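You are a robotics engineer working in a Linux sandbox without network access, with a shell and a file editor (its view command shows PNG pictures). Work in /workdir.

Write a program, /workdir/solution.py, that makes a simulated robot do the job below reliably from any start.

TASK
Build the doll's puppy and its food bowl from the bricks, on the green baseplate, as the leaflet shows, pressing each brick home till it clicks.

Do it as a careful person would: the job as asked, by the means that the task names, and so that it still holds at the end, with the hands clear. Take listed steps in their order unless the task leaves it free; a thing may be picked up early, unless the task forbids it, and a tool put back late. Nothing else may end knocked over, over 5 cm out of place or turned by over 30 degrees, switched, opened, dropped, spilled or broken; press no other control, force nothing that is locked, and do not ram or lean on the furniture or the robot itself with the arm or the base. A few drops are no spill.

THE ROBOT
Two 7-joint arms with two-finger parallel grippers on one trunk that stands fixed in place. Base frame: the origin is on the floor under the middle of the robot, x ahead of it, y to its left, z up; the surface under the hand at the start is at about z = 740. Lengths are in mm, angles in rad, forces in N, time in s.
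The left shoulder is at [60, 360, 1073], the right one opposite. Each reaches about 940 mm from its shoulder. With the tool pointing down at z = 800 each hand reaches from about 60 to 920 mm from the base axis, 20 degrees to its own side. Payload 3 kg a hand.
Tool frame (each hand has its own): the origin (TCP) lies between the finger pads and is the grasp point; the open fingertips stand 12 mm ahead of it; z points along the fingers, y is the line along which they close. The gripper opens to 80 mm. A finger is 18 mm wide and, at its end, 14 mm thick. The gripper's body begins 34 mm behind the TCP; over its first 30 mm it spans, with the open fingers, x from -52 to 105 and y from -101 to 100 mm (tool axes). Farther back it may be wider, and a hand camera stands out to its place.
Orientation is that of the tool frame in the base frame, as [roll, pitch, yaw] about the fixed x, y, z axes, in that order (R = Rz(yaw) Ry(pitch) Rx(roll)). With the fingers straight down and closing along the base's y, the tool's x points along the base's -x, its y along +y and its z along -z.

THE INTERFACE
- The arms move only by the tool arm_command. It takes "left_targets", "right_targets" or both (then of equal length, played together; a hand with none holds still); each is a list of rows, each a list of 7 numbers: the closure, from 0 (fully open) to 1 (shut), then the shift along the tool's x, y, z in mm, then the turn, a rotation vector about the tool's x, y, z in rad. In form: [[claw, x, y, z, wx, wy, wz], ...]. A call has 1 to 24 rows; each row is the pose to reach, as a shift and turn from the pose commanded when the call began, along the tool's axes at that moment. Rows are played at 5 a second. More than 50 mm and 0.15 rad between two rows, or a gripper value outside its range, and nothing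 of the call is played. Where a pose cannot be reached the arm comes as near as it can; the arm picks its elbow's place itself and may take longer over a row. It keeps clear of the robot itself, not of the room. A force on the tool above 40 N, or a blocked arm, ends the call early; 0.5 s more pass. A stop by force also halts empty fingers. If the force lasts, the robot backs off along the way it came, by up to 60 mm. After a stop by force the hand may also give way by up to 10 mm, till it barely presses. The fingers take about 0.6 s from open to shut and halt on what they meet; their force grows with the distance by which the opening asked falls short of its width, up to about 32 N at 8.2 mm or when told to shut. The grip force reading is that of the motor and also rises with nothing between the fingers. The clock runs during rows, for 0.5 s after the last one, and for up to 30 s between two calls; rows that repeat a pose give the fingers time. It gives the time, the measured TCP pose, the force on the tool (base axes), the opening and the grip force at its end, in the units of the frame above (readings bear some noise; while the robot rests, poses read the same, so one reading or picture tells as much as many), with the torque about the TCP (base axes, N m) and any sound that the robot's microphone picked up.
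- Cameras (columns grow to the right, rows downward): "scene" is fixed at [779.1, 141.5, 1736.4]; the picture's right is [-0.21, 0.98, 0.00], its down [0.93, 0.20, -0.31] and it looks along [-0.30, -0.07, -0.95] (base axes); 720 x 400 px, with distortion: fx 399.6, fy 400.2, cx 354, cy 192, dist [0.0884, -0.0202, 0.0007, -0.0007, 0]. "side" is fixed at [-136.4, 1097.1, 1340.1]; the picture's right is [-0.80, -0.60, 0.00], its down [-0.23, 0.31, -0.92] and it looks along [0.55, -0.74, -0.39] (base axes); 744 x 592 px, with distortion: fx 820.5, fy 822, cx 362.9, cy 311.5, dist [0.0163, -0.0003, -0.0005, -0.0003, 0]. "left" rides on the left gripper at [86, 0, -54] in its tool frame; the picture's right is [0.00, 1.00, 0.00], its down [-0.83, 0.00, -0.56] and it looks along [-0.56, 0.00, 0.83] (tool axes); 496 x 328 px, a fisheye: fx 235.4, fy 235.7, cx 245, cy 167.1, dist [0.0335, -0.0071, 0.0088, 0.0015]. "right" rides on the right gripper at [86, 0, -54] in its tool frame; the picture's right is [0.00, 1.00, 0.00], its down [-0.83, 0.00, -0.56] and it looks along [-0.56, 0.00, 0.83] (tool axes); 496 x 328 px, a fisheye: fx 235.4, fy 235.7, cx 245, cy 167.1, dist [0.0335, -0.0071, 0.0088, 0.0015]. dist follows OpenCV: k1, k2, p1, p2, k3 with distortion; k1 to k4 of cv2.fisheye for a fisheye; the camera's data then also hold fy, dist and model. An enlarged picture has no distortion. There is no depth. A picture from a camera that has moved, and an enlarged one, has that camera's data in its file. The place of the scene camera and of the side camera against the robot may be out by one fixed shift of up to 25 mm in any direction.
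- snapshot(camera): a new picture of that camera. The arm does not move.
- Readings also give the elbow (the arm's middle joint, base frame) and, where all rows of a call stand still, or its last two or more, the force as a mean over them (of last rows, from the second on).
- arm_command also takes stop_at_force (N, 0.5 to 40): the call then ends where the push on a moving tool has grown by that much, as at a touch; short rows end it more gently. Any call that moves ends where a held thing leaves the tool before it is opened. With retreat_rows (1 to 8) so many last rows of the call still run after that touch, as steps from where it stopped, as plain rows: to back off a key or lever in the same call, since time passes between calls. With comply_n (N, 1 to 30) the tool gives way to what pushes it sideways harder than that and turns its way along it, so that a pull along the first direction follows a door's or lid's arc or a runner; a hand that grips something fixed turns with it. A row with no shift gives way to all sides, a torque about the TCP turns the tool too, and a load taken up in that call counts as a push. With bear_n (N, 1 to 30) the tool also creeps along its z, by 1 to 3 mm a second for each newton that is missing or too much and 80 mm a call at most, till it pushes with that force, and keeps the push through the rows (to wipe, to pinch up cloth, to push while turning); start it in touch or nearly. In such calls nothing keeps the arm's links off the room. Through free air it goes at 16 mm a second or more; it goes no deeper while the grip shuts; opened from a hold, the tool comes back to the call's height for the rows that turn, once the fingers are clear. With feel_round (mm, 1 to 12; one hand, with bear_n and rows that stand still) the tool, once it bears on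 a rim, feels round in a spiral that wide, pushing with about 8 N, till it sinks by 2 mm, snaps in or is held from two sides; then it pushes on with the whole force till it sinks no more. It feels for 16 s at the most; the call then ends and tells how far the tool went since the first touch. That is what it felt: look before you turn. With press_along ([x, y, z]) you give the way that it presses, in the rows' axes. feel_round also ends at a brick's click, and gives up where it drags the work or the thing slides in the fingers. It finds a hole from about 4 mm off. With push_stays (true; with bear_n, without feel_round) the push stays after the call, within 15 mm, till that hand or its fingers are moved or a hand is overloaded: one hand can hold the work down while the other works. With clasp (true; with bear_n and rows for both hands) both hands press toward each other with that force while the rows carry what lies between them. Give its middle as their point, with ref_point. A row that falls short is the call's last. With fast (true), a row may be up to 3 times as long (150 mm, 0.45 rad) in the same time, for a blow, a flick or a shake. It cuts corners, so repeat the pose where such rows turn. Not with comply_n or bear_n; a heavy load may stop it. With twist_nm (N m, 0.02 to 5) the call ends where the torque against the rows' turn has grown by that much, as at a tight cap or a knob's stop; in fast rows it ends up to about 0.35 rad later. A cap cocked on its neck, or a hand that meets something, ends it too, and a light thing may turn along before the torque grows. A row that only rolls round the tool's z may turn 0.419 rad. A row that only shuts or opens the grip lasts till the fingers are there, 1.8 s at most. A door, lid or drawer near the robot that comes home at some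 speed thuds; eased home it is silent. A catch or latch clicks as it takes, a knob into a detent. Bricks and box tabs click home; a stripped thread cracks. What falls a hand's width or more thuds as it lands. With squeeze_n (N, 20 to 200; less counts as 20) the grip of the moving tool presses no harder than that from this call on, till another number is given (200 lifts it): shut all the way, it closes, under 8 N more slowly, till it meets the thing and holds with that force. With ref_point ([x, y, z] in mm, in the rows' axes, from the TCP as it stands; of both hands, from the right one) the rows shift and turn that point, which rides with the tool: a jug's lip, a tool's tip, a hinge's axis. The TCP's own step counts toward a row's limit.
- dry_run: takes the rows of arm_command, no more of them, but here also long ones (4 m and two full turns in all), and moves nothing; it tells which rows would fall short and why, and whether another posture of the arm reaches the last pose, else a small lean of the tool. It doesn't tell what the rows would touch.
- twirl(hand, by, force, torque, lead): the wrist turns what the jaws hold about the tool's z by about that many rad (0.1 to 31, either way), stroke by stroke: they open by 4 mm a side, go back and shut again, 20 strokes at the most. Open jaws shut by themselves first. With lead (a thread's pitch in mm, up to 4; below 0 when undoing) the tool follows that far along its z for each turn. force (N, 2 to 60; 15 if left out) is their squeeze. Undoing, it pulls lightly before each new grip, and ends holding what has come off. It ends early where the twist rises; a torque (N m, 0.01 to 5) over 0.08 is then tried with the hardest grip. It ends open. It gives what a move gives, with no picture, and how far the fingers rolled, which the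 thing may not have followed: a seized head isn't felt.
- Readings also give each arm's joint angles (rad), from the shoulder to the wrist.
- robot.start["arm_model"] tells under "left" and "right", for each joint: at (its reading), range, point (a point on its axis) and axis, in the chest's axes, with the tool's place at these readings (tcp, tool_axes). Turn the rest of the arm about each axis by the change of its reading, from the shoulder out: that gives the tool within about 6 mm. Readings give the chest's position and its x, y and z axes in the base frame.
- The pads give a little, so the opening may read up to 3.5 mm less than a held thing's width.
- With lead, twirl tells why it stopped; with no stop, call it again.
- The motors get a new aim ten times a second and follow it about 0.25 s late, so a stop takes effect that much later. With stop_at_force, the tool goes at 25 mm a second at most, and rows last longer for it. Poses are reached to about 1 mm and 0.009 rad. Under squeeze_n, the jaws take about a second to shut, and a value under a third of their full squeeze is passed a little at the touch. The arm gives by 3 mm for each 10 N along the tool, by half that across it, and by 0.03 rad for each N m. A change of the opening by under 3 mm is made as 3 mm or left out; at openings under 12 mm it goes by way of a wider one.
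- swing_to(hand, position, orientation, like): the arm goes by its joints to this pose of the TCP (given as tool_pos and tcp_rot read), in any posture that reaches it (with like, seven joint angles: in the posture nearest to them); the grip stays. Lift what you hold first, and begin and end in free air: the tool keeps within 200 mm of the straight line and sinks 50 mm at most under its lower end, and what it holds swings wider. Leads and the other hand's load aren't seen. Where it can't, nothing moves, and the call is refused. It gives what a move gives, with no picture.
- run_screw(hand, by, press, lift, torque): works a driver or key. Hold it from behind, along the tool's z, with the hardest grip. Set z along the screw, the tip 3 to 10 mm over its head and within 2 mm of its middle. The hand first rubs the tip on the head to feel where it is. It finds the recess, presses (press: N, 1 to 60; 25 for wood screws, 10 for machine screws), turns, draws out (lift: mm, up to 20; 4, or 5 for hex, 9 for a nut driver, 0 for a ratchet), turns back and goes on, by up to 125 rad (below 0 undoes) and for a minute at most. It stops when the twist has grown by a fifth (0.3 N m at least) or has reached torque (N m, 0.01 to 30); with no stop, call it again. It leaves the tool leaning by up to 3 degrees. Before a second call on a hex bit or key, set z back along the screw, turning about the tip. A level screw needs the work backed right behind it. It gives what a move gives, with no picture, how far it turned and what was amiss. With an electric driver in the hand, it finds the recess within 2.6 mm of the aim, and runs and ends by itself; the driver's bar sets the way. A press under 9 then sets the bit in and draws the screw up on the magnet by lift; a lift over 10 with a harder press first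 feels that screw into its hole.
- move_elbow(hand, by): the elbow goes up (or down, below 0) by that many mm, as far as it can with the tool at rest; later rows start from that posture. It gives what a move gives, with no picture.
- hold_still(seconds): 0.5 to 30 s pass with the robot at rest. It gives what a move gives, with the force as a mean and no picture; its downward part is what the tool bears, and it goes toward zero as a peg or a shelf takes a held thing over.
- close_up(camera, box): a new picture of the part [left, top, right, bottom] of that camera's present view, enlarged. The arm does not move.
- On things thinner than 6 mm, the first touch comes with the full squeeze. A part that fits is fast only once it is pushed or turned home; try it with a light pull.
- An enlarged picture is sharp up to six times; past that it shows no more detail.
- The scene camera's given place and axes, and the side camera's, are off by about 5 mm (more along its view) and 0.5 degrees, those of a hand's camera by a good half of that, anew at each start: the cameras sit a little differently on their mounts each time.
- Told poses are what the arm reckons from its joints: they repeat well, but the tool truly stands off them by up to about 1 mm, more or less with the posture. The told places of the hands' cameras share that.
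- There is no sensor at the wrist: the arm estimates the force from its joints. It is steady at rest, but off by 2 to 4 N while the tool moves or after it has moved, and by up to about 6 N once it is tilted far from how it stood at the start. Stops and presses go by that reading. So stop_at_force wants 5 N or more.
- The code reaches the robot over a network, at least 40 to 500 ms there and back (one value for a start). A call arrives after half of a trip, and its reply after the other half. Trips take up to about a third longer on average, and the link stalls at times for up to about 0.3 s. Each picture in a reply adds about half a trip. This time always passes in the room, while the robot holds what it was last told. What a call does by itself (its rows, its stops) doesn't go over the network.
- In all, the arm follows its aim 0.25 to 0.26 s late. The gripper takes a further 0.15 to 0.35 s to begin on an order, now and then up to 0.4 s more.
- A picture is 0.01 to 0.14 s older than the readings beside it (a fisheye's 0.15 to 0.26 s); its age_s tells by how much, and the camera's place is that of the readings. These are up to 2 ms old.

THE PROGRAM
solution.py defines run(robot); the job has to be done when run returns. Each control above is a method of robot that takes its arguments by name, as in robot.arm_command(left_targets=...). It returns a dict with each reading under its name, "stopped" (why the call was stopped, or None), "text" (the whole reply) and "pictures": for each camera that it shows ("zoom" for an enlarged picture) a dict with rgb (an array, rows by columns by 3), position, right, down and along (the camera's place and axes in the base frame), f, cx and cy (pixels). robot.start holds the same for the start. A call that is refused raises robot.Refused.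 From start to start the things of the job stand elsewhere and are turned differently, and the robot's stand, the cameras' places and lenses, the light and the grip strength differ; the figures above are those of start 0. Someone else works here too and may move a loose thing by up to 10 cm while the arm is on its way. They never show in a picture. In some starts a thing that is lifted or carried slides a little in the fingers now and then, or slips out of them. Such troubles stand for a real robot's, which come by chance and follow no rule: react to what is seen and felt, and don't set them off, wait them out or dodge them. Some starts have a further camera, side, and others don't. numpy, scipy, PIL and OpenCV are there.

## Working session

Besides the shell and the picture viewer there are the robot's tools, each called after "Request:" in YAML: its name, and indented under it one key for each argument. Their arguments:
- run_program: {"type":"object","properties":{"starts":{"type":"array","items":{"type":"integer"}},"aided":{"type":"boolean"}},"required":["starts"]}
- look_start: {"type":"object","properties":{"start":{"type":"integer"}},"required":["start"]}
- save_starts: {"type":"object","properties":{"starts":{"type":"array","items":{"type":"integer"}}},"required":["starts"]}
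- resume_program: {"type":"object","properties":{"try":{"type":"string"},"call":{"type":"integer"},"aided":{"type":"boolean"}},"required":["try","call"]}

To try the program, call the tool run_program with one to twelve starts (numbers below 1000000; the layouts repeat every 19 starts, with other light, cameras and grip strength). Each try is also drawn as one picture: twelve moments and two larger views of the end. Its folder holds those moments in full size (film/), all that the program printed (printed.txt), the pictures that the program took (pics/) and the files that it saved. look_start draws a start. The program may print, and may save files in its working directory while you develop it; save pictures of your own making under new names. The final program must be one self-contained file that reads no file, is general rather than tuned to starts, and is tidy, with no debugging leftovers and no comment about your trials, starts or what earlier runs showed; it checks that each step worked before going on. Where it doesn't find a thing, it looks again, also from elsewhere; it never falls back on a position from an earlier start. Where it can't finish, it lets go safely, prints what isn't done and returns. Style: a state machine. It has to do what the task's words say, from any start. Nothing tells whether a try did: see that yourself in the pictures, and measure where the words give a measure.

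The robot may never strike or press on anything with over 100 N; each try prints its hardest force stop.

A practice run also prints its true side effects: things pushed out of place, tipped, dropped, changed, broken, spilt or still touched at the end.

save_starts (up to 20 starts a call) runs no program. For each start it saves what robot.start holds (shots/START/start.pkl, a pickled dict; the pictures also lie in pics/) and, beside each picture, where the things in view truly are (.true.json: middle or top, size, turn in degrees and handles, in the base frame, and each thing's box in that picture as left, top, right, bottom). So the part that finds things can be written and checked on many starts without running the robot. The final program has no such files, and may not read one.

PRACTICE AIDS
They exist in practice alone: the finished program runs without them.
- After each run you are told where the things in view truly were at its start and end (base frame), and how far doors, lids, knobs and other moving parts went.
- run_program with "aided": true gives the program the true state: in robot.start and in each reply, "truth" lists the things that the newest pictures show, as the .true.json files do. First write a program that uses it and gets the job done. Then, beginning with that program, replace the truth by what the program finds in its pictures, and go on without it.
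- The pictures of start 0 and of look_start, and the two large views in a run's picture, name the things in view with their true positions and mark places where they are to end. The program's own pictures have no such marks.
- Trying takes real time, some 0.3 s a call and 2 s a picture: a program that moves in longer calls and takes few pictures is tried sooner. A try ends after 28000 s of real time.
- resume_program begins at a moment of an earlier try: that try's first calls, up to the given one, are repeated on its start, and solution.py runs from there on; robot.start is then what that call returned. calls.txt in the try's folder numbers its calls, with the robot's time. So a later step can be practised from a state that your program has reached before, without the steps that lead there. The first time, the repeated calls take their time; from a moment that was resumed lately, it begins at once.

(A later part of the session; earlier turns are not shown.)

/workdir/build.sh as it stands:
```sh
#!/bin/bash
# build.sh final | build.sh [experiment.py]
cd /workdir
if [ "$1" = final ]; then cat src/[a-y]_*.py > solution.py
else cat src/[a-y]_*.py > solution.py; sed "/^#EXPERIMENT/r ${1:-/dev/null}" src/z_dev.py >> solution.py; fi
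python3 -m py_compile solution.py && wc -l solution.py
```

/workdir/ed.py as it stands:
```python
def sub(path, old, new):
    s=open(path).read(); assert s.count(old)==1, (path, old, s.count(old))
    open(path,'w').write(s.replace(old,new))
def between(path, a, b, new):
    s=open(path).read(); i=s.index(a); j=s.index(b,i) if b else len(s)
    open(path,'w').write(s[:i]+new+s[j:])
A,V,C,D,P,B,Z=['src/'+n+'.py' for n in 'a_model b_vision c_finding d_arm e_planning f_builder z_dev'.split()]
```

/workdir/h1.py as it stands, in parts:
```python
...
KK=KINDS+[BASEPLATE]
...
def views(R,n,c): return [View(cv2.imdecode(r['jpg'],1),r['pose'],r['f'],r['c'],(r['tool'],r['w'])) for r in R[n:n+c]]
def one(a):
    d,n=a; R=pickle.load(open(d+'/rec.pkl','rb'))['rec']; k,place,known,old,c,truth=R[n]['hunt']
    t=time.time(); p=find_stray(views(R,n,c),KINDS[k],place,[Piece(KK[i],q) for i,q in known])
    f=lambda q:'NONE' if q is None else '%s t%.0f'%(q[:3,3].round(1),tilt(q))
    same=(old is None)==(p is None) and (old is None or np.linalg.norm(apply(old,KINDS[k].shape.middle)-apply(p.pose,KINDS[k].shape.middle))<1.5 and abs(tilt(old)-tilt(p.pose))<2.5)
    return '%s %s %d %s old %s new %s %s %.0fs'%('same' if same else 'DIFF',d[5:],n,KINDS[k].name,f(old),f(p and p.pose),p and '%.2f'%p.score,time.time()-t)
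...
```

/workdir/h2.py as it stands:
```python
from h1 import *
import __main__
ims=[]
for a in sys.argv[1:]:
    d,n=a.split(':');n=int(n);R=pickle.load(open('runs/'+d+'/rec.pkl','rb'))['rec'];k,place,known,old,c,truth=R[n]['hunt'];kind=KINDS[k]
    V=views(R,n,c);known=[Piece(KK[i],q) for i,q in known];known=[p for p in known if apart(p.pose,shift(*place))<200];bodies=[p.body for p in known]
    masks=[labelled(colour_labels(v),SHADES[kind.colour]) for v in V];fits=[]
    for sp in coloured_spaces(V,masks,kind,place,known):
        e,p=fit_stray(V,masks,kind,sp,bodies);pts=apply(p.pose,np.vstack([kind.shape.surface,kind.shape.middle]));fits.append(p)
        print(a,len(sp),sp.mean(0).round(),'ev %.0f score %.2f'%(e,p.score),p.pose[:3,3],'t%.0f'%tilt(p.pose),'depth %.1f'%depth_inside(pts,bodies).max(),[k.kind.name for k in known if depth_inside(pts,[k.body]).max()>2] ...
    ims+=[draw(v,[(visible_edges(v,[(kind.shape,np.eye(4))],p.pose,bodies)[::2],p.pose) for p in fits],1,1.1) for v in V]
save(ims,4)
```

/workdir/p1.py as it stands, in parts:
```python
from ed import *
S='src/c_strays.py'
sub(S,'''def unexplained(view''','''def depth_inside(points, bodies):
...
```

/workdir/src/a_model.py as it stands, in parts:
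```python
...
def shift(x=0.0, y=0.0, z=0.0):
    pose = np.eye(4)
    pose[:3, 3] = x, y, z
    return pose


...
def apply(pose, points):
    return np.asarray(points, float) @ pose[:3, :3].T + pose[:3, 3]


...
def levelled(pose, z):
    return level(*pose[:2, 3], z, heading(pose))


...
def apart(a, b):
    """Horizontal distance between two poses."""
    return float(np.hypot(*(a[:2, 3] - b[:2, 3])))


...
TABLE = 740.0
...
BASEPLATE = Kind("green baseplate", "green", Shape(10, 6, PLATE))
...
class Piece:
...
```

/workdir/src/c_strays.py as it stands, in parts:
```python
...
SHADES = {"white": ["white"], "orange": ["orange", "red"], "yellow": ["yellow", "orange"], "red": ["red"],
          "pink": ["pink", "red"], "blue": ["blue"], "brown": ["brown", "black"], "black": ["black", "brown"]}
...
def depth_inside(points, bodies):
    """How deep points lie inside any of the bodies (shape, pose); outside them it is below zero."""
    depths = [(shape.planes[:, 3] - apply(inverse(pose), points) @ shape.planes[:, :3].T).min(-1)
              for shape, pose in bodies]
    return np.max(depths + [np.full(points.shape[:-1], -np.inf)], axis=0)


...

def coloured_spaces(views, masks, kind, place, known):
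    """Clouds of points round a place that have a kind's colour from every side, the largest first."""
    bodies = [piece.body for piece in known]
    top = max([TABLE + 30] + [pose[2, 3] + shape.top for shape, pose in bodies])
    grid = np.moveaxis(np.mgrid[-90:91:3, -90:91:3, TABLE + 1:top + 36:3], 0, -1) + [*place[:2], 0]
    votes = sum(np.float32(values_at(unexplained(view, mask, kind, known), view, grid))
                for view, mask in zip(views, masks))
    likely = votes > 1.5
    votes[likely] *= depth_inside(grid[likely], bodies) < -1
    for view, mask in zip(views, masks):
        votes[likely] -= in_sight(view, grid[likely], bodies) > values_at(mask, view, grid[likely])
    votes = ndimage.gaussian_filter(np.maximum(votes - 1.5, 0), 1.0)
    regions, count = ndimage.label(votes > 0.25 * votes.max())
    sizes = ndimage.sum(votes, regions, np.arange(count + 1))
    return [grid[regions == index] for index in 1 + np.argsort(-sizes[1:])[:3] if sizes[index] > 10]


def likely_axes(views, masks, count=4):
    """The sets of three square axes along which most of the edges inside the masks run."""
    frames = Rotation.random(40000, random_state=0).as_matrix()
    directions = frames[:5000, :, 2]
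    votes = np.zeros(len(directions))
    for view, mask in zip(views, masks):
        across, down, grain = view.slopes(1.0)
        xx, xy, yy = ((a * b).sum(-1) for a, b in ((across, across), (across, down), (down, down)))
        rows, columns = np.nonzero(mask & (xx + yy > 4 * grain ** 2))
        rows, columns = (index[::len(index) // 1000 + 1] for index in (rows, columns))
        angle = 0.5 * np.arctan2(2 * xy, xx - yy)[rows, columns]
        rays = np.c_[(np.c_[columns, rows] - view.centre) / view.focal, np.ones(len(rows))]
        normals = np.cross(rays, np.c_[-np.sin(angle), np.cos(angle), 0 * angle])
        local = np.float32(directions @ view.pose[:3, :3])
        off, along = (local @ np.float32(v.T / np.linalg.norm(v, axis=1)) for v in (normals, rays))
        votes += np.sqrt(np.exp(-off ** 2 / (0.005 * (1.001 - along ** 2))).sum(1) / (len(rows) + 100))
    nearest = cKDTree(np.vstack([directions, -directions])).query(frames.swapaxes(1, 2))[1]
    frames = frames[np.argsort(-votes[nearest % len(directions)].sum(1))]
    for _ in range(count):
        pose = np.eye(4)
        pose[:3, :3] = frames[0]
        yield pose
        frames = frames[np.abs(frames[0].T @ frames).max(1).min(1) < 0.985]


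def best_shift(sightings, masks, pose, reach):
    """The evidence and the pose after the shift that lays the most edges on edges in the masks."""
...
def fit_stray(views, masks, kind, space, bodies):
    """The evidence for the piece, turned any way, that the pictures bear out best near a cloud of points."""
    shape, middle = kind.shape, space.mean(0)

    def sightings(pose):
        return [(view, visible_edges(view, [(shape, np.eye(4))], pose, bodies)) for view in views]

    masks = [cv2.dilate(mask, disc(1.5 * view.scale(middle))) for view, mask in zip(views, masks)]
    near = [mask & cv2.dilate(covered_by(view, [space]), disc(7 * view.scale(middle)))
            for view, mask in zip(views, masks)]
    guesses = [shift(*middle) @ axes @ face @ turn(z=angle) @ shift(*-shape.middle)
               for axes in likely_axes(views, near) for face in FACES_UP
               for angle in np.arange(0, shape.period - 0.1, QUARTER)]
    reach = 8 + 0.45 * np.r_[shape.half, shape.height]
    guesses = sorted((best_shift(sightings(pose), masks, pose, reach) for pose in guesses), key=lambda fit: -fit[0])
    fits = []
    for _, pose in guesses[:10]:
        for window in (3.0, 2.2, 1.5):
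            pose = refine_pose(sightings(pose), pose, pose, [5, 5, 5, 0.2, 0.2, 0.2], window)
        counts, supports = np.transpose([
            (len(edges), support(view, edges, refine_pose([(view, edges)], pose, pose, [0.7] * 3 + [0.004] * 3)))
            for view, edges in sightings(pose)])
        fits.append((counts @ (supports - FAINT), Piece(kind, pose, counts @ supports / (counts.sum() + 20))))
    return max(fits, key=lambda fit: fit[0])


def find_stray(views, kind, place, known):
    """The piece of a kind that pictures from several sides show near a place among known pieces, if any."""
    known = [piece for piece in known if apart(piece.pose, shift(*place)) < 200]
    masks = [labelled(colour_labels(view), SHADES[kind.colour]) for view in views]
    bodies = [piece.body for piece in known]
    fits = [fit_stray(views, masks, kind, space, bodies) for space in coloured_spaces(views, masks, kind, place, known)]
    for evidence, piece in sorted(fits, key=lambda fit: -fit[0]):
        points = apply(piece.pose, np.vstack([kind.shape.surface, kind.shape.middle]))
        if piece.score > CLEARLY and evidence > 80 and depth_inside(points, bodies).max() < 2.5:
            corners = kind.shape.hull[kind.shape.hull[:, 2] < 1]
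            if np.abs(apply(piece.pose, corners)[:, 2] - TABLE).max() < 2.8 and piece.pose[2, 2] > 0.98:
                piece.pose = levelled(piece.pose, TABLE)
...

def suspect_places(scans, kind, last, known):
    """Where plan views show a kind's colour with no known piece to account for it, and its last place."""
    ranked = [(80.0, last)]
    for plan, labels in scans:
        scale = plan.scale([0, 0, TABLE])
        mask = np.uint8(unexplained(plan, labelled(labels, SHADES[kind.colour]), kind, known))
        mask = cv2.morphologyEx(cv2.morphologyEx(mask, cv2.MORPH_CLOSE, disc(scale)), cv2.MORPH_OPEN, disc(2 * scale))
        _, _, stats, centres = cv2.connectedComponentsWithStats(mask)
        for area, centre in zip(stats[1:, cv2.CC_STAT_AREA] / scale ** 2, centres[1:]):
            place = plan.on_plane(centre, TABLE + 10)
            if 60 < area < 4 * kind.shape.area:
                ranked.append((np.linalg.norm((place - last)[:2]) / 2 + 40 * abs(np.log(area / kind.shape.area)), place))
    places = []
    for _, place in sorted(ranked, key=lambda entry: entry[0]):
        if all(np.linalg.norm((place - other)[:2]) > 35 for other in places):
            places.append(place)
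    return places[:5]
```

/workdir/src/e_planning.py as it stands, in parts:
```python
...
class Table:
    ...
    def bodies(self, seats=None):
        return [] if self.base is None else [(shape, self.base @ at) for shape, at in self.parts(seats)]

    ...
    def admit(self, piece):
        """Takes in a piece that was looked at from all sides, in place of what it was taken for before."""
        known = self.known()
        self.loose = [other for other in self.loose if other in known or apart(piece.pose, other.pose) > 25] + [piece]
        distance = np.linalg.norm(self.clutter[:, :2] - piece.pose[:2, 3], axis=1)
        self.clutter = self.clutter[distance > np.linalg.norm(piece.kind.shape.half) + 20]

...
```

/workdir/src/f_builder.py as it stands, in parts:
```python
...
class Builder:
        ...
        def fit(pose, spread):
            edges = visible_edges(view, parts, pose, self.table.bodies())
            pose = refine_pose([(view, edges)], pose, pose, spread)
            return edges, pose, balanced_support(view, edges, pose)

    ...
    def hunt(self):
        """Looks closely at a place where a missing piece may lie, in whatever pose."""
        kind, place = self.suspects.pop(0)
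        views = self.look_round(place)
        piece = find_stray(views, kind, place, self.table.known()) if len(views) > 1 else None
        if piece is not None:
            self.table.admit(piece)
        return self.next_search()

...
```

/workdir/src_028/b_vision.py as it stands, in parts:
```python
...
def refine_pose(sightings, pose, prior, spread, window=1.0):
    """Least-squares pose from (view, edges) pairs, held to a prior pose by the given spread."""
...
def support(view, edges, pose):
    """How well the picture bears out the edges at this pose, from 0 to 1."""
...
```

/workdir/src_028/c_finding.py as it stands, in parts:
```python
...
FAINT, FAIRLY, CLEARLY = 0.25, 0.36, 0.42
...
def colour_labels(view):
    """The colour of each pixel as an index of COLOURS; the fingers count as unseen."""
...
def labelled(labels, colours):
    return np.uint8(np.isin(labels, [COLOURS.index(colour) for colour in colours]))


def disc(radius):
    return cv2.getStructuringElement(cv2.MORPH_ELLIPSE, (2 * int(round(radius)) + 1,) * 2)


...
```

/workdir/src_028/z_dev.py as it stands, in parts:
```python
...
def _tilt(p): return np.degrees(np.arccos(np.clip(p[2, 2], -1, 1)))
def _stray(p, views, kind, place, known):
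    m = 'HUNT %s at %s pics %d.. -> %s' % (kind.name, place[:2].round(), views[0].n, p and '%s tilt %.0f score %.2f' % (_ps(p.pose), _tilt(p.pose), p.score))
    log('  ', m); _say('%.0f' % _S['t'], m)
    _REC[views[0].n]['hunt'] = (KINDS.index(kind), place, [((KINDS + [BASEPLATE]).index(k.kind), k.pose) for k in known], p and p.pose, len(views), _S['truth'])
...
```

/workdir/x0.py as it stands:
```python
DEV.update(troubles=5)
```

View /workdir/v/m.png

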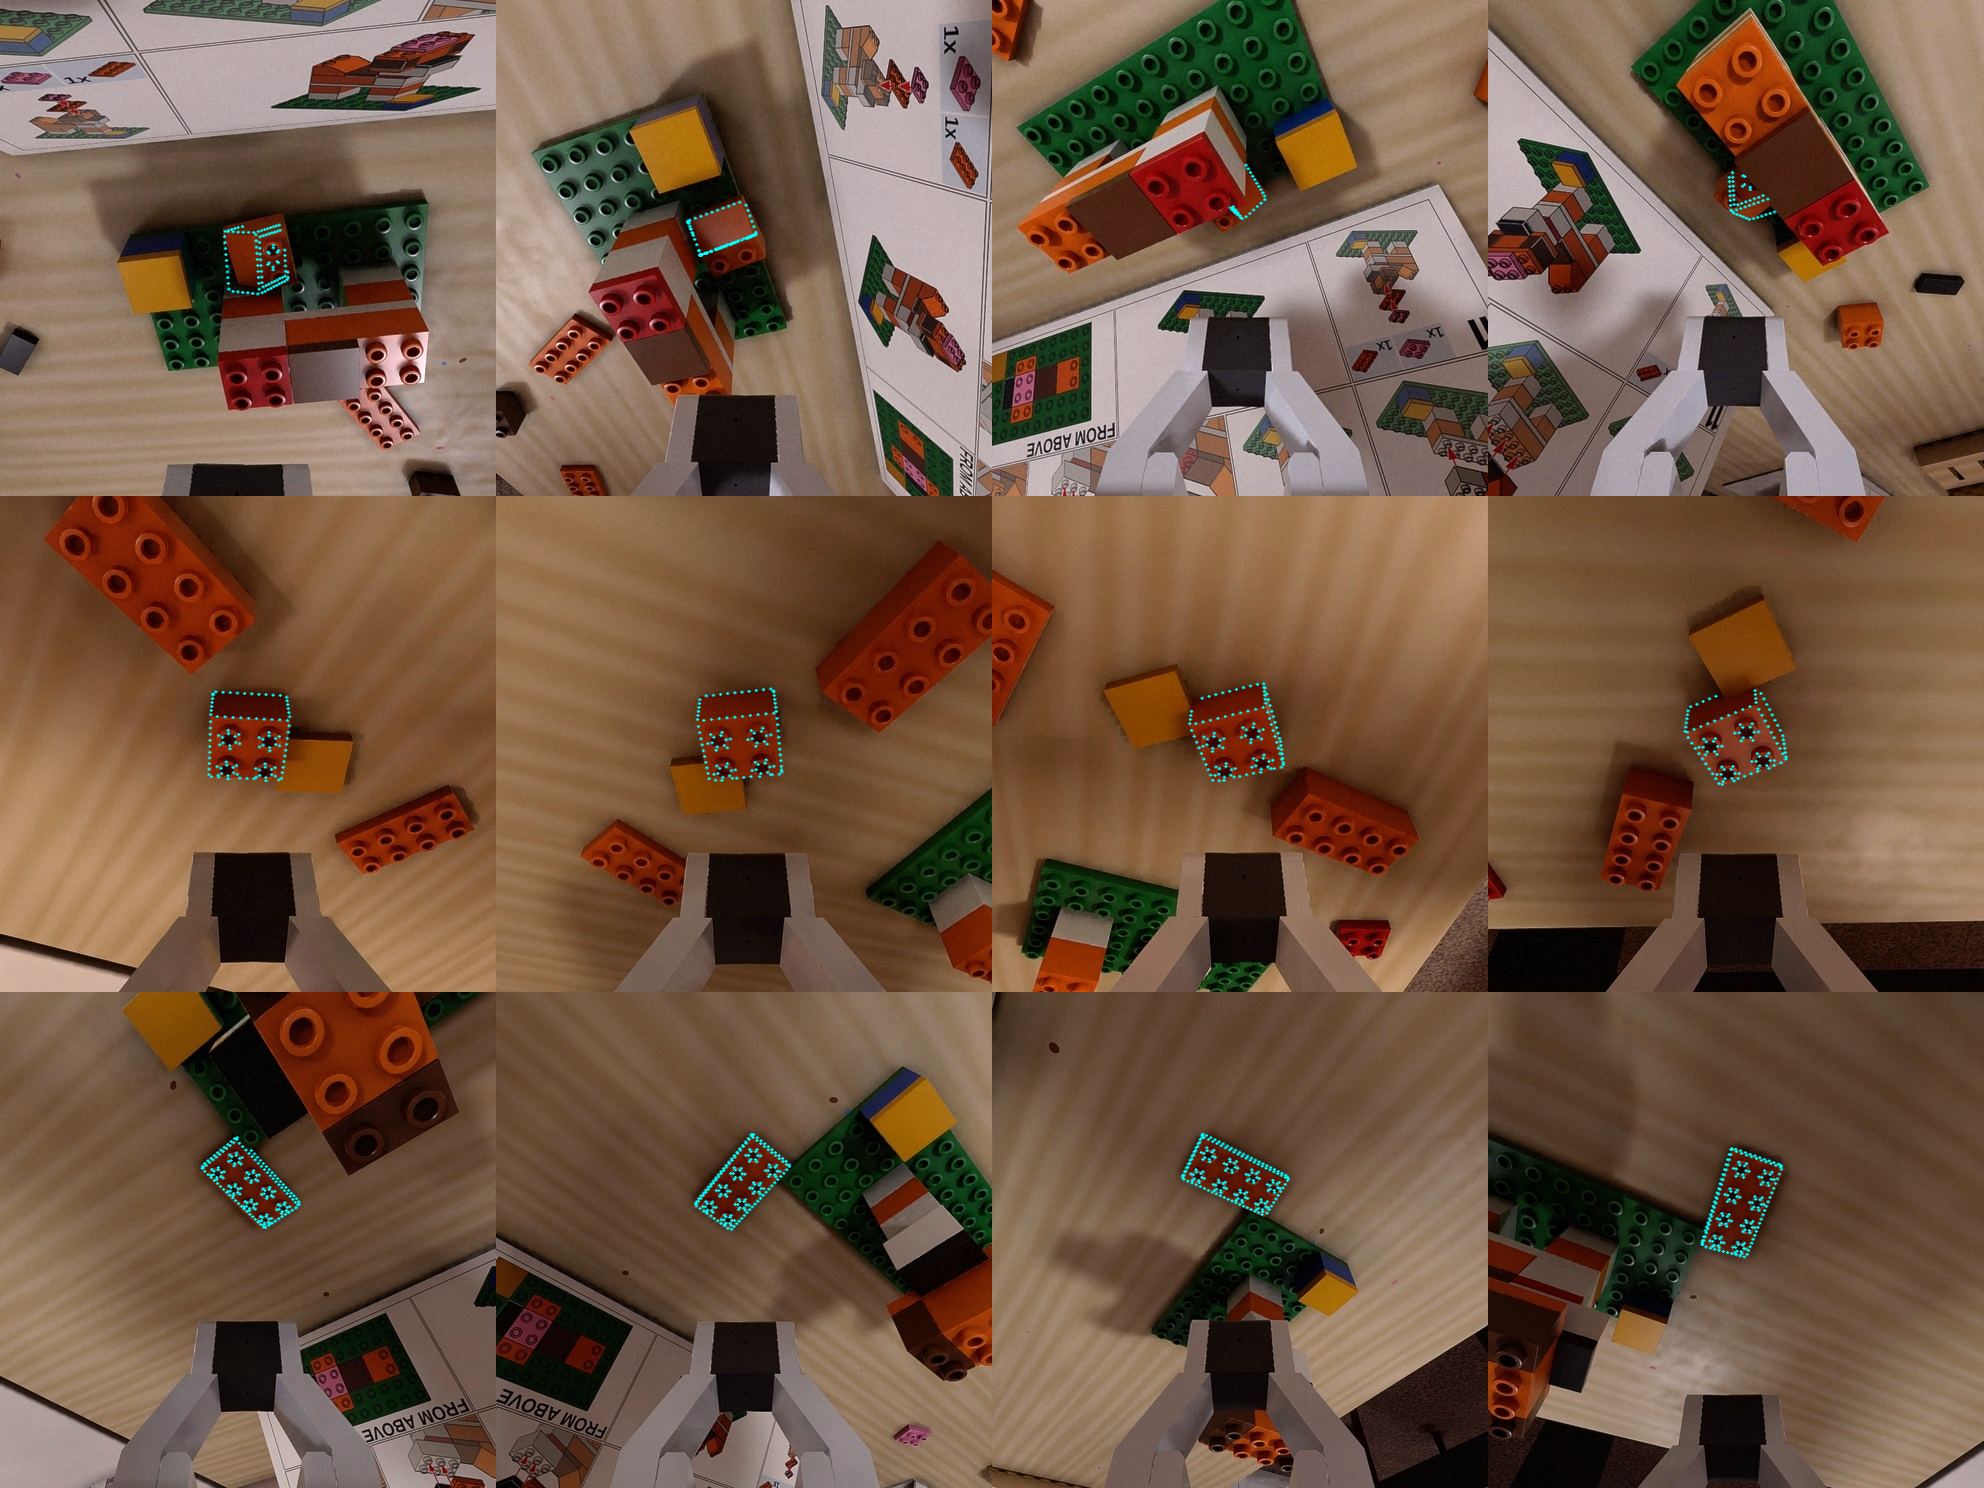

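```bash
cd /workdir && cat > p4.py <<'E'
from ed import *
S='src/c_strays.py'
sub(S,"def coloured_spaces(views, masks, kind, place, known):","def coloured_spaces(views, masks, kind, place, known, build):")
sub(S,"depth_inside(grid[likely], bodies) < -1","depth_inside(grid[likely], build) < -1")
sub(S,"def likely_axes(views, masks, count=4):","def likely_axes(views, masks, count=7):")
between(S,"    guesses = sorted((best_shift","def suspect_places",'''    guesses = sorted((best_shift(sightings(pose), masks, pose, reach) for pose in guesses), key=lambda fit: -fit[0])
    fits = sorted((polished(pose) for _, pose in guesses[:16]), key=lambda fit: -fit[0])
    fits += [polished(levelled(piece.pose, TABLE)) for _, piece in fits[:3] if piece.pose[2, 2] > 0.95]
    return max(fits, key=lambda fit: fit[0])


def find_stray(views, kind, place, known, build):
    """The piece of a kind that pictures from several sides show near a place, among known pieces and the build."""
    known = [piece for piece in known if apart(piece.pose, shift(*place)) < 200]
    masks = [labelled(colour_labels(view), SHADES[kind.colour]) for view in views]
    fits = [fit_stray(views, masks, kind, space, [piece.body for piece in known])
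            for space in coloured_spaces(views, masks, kind, place, known, build)]
    for evidence, piece in sorted(fits, key=lambda fit: -fit[0]):
        points = apply(piece.pose, np.vstack([kind.shape.surface, kind.shape.middle]))
        if piece.score > CLEARLY and evidence > 80 and depth_inside(points, build).max() < 2.8:
            underside = apply(piece.pose, kind.shape.hull[kind.shape.hull[:, 2] < 1])
            if np.abs(underside[:, 2] - TABLE).max() < 2.8 and piece.pose[2, 2] > 0.98:
                piece.pose = levelled(piece.pose, TABLE)
            return piece
    return None


''')
sub(S,'''    masks = [cv2.dilate(mask, disc(1.5''','''    def polished(pose):
        for window in (3.0, 2.2, 1.5):
            pose = refine_pose(sightings(pose), pose, pose, [5, 5, 5, 0.2, 0.2, 0.2], window)
        counts, supports = np.transpose([
            (len(edges), support(view, edges, refine_pose([(view, edges)], pose, pose, [0.7] * 3 + [0.004] * 3)))
            for view, edges in sightings(pose)])
        return counts @ (supports - FAINT), Piece(kind, pose, counts @ supports / (counts.sum() + 20))

    masks = [cv2.dilate(mask, disc(1.5''')
sub(B,"find_stray(views, kind, place, self.table.known()) if len(views) > 1 else None","find_stray(views, kind, place, table.known(), table.bodies()) if len(views) > 1 else None")
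sub(B,'''        kind, place = self.suspects.pop(0)
''','''        table, (kind, place) = self.table, self.suspects.pop(0)
''')
sub(B,"            self.table.admit(piece)","            table.admit(piece)")
sub(Z,"def _stray(p, views, kind, place, known):","def _stray(p, views, kind, place, known, build):")
sub('h1.py',"[Piece(KK[i],q) for i,q in known])","[Piece(KK[i],q) for i,q in known],build(known))")
sub('h1.py',"def one(a):","def build(known): return [(KK[i].shape,q) for i,q in known if KK[i] is BASEPLATE or q[2,3]>741 and q[2,2]>.9999]\ndef one(a):")
sub('h2.py',"V=views(R,n,c);","V=views(R,n,c);bd=build(known);")
sub('h2.py',"kind,place,known):","kind,place,known,bd):")
E
python3 p4.py; export OMP_NUM_THREADS=1; time python3 h2.py 025_start7:191 028_start10:88 028_start2:264 028_start10:279; grep -c same h1.out; grep DIFF h1.out | tail -n +8; pgrep -f h1.py
```

```text
025_start7:191 311 [706.  85. 770.] ev 247 score 0.62 [702.96  89.43 750.22] t0 depth -4.0 []
028_start10:88 764 [ 511. -257.  750.] ev 452 score 0.74 [ 506.59 -258.15  739.85] t0 depth 2.9 ['yellow 2x2 tile']
028_start2:264 991 [777. -86. 751.] ev 564 score 0.61 [776.99 -84.1  738.45] t6 depth -0.5 []
028_start10:279 1009 [507. -39. 761.] ev 53 score 0.32 [513.9  -22.75 754.84] t67 depth 0.4 []
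028_start10:279 347 [506.  36. 747.] ev 221 score 0.56 [510.86  32.15 747.99] t91 depth -39.3 []
141
real	1m17.342s
user	1m16.629s
sys	0m0.692s
```

```bash
cd /workdir && cat > p5.py <<'E'
from ed import *
S='src/c_strays.py'
between(S,"            underside = apply","                piece.pose = levelled","            if piece.pose[2, 2] > 0.98 and piece.pose[2, 3] < TABLE + 2.0:\n")
sub(S,'''    fits = sorted((polished(pose) for _, pose in guesses[:16]), key=lambda fit: -fit[0])
    fits += [polished(levelled(piece.pose, TABLE)) for _, piece in fits[:3] if piece.pose[2, 2] > 0.95]
    return max(fits, key=lambda fit: fit[0])
''','''    return max((polished(pose) for _, pose in guesses[:16]), key=lambda fit: fit[0])
''')
E
python3 p5.py; echo "DEV.update(troubles=25,lines=0)" > x0.py; ./build.sh x0.py; cp -r src src_030
```

```text
2217 solution.py
```

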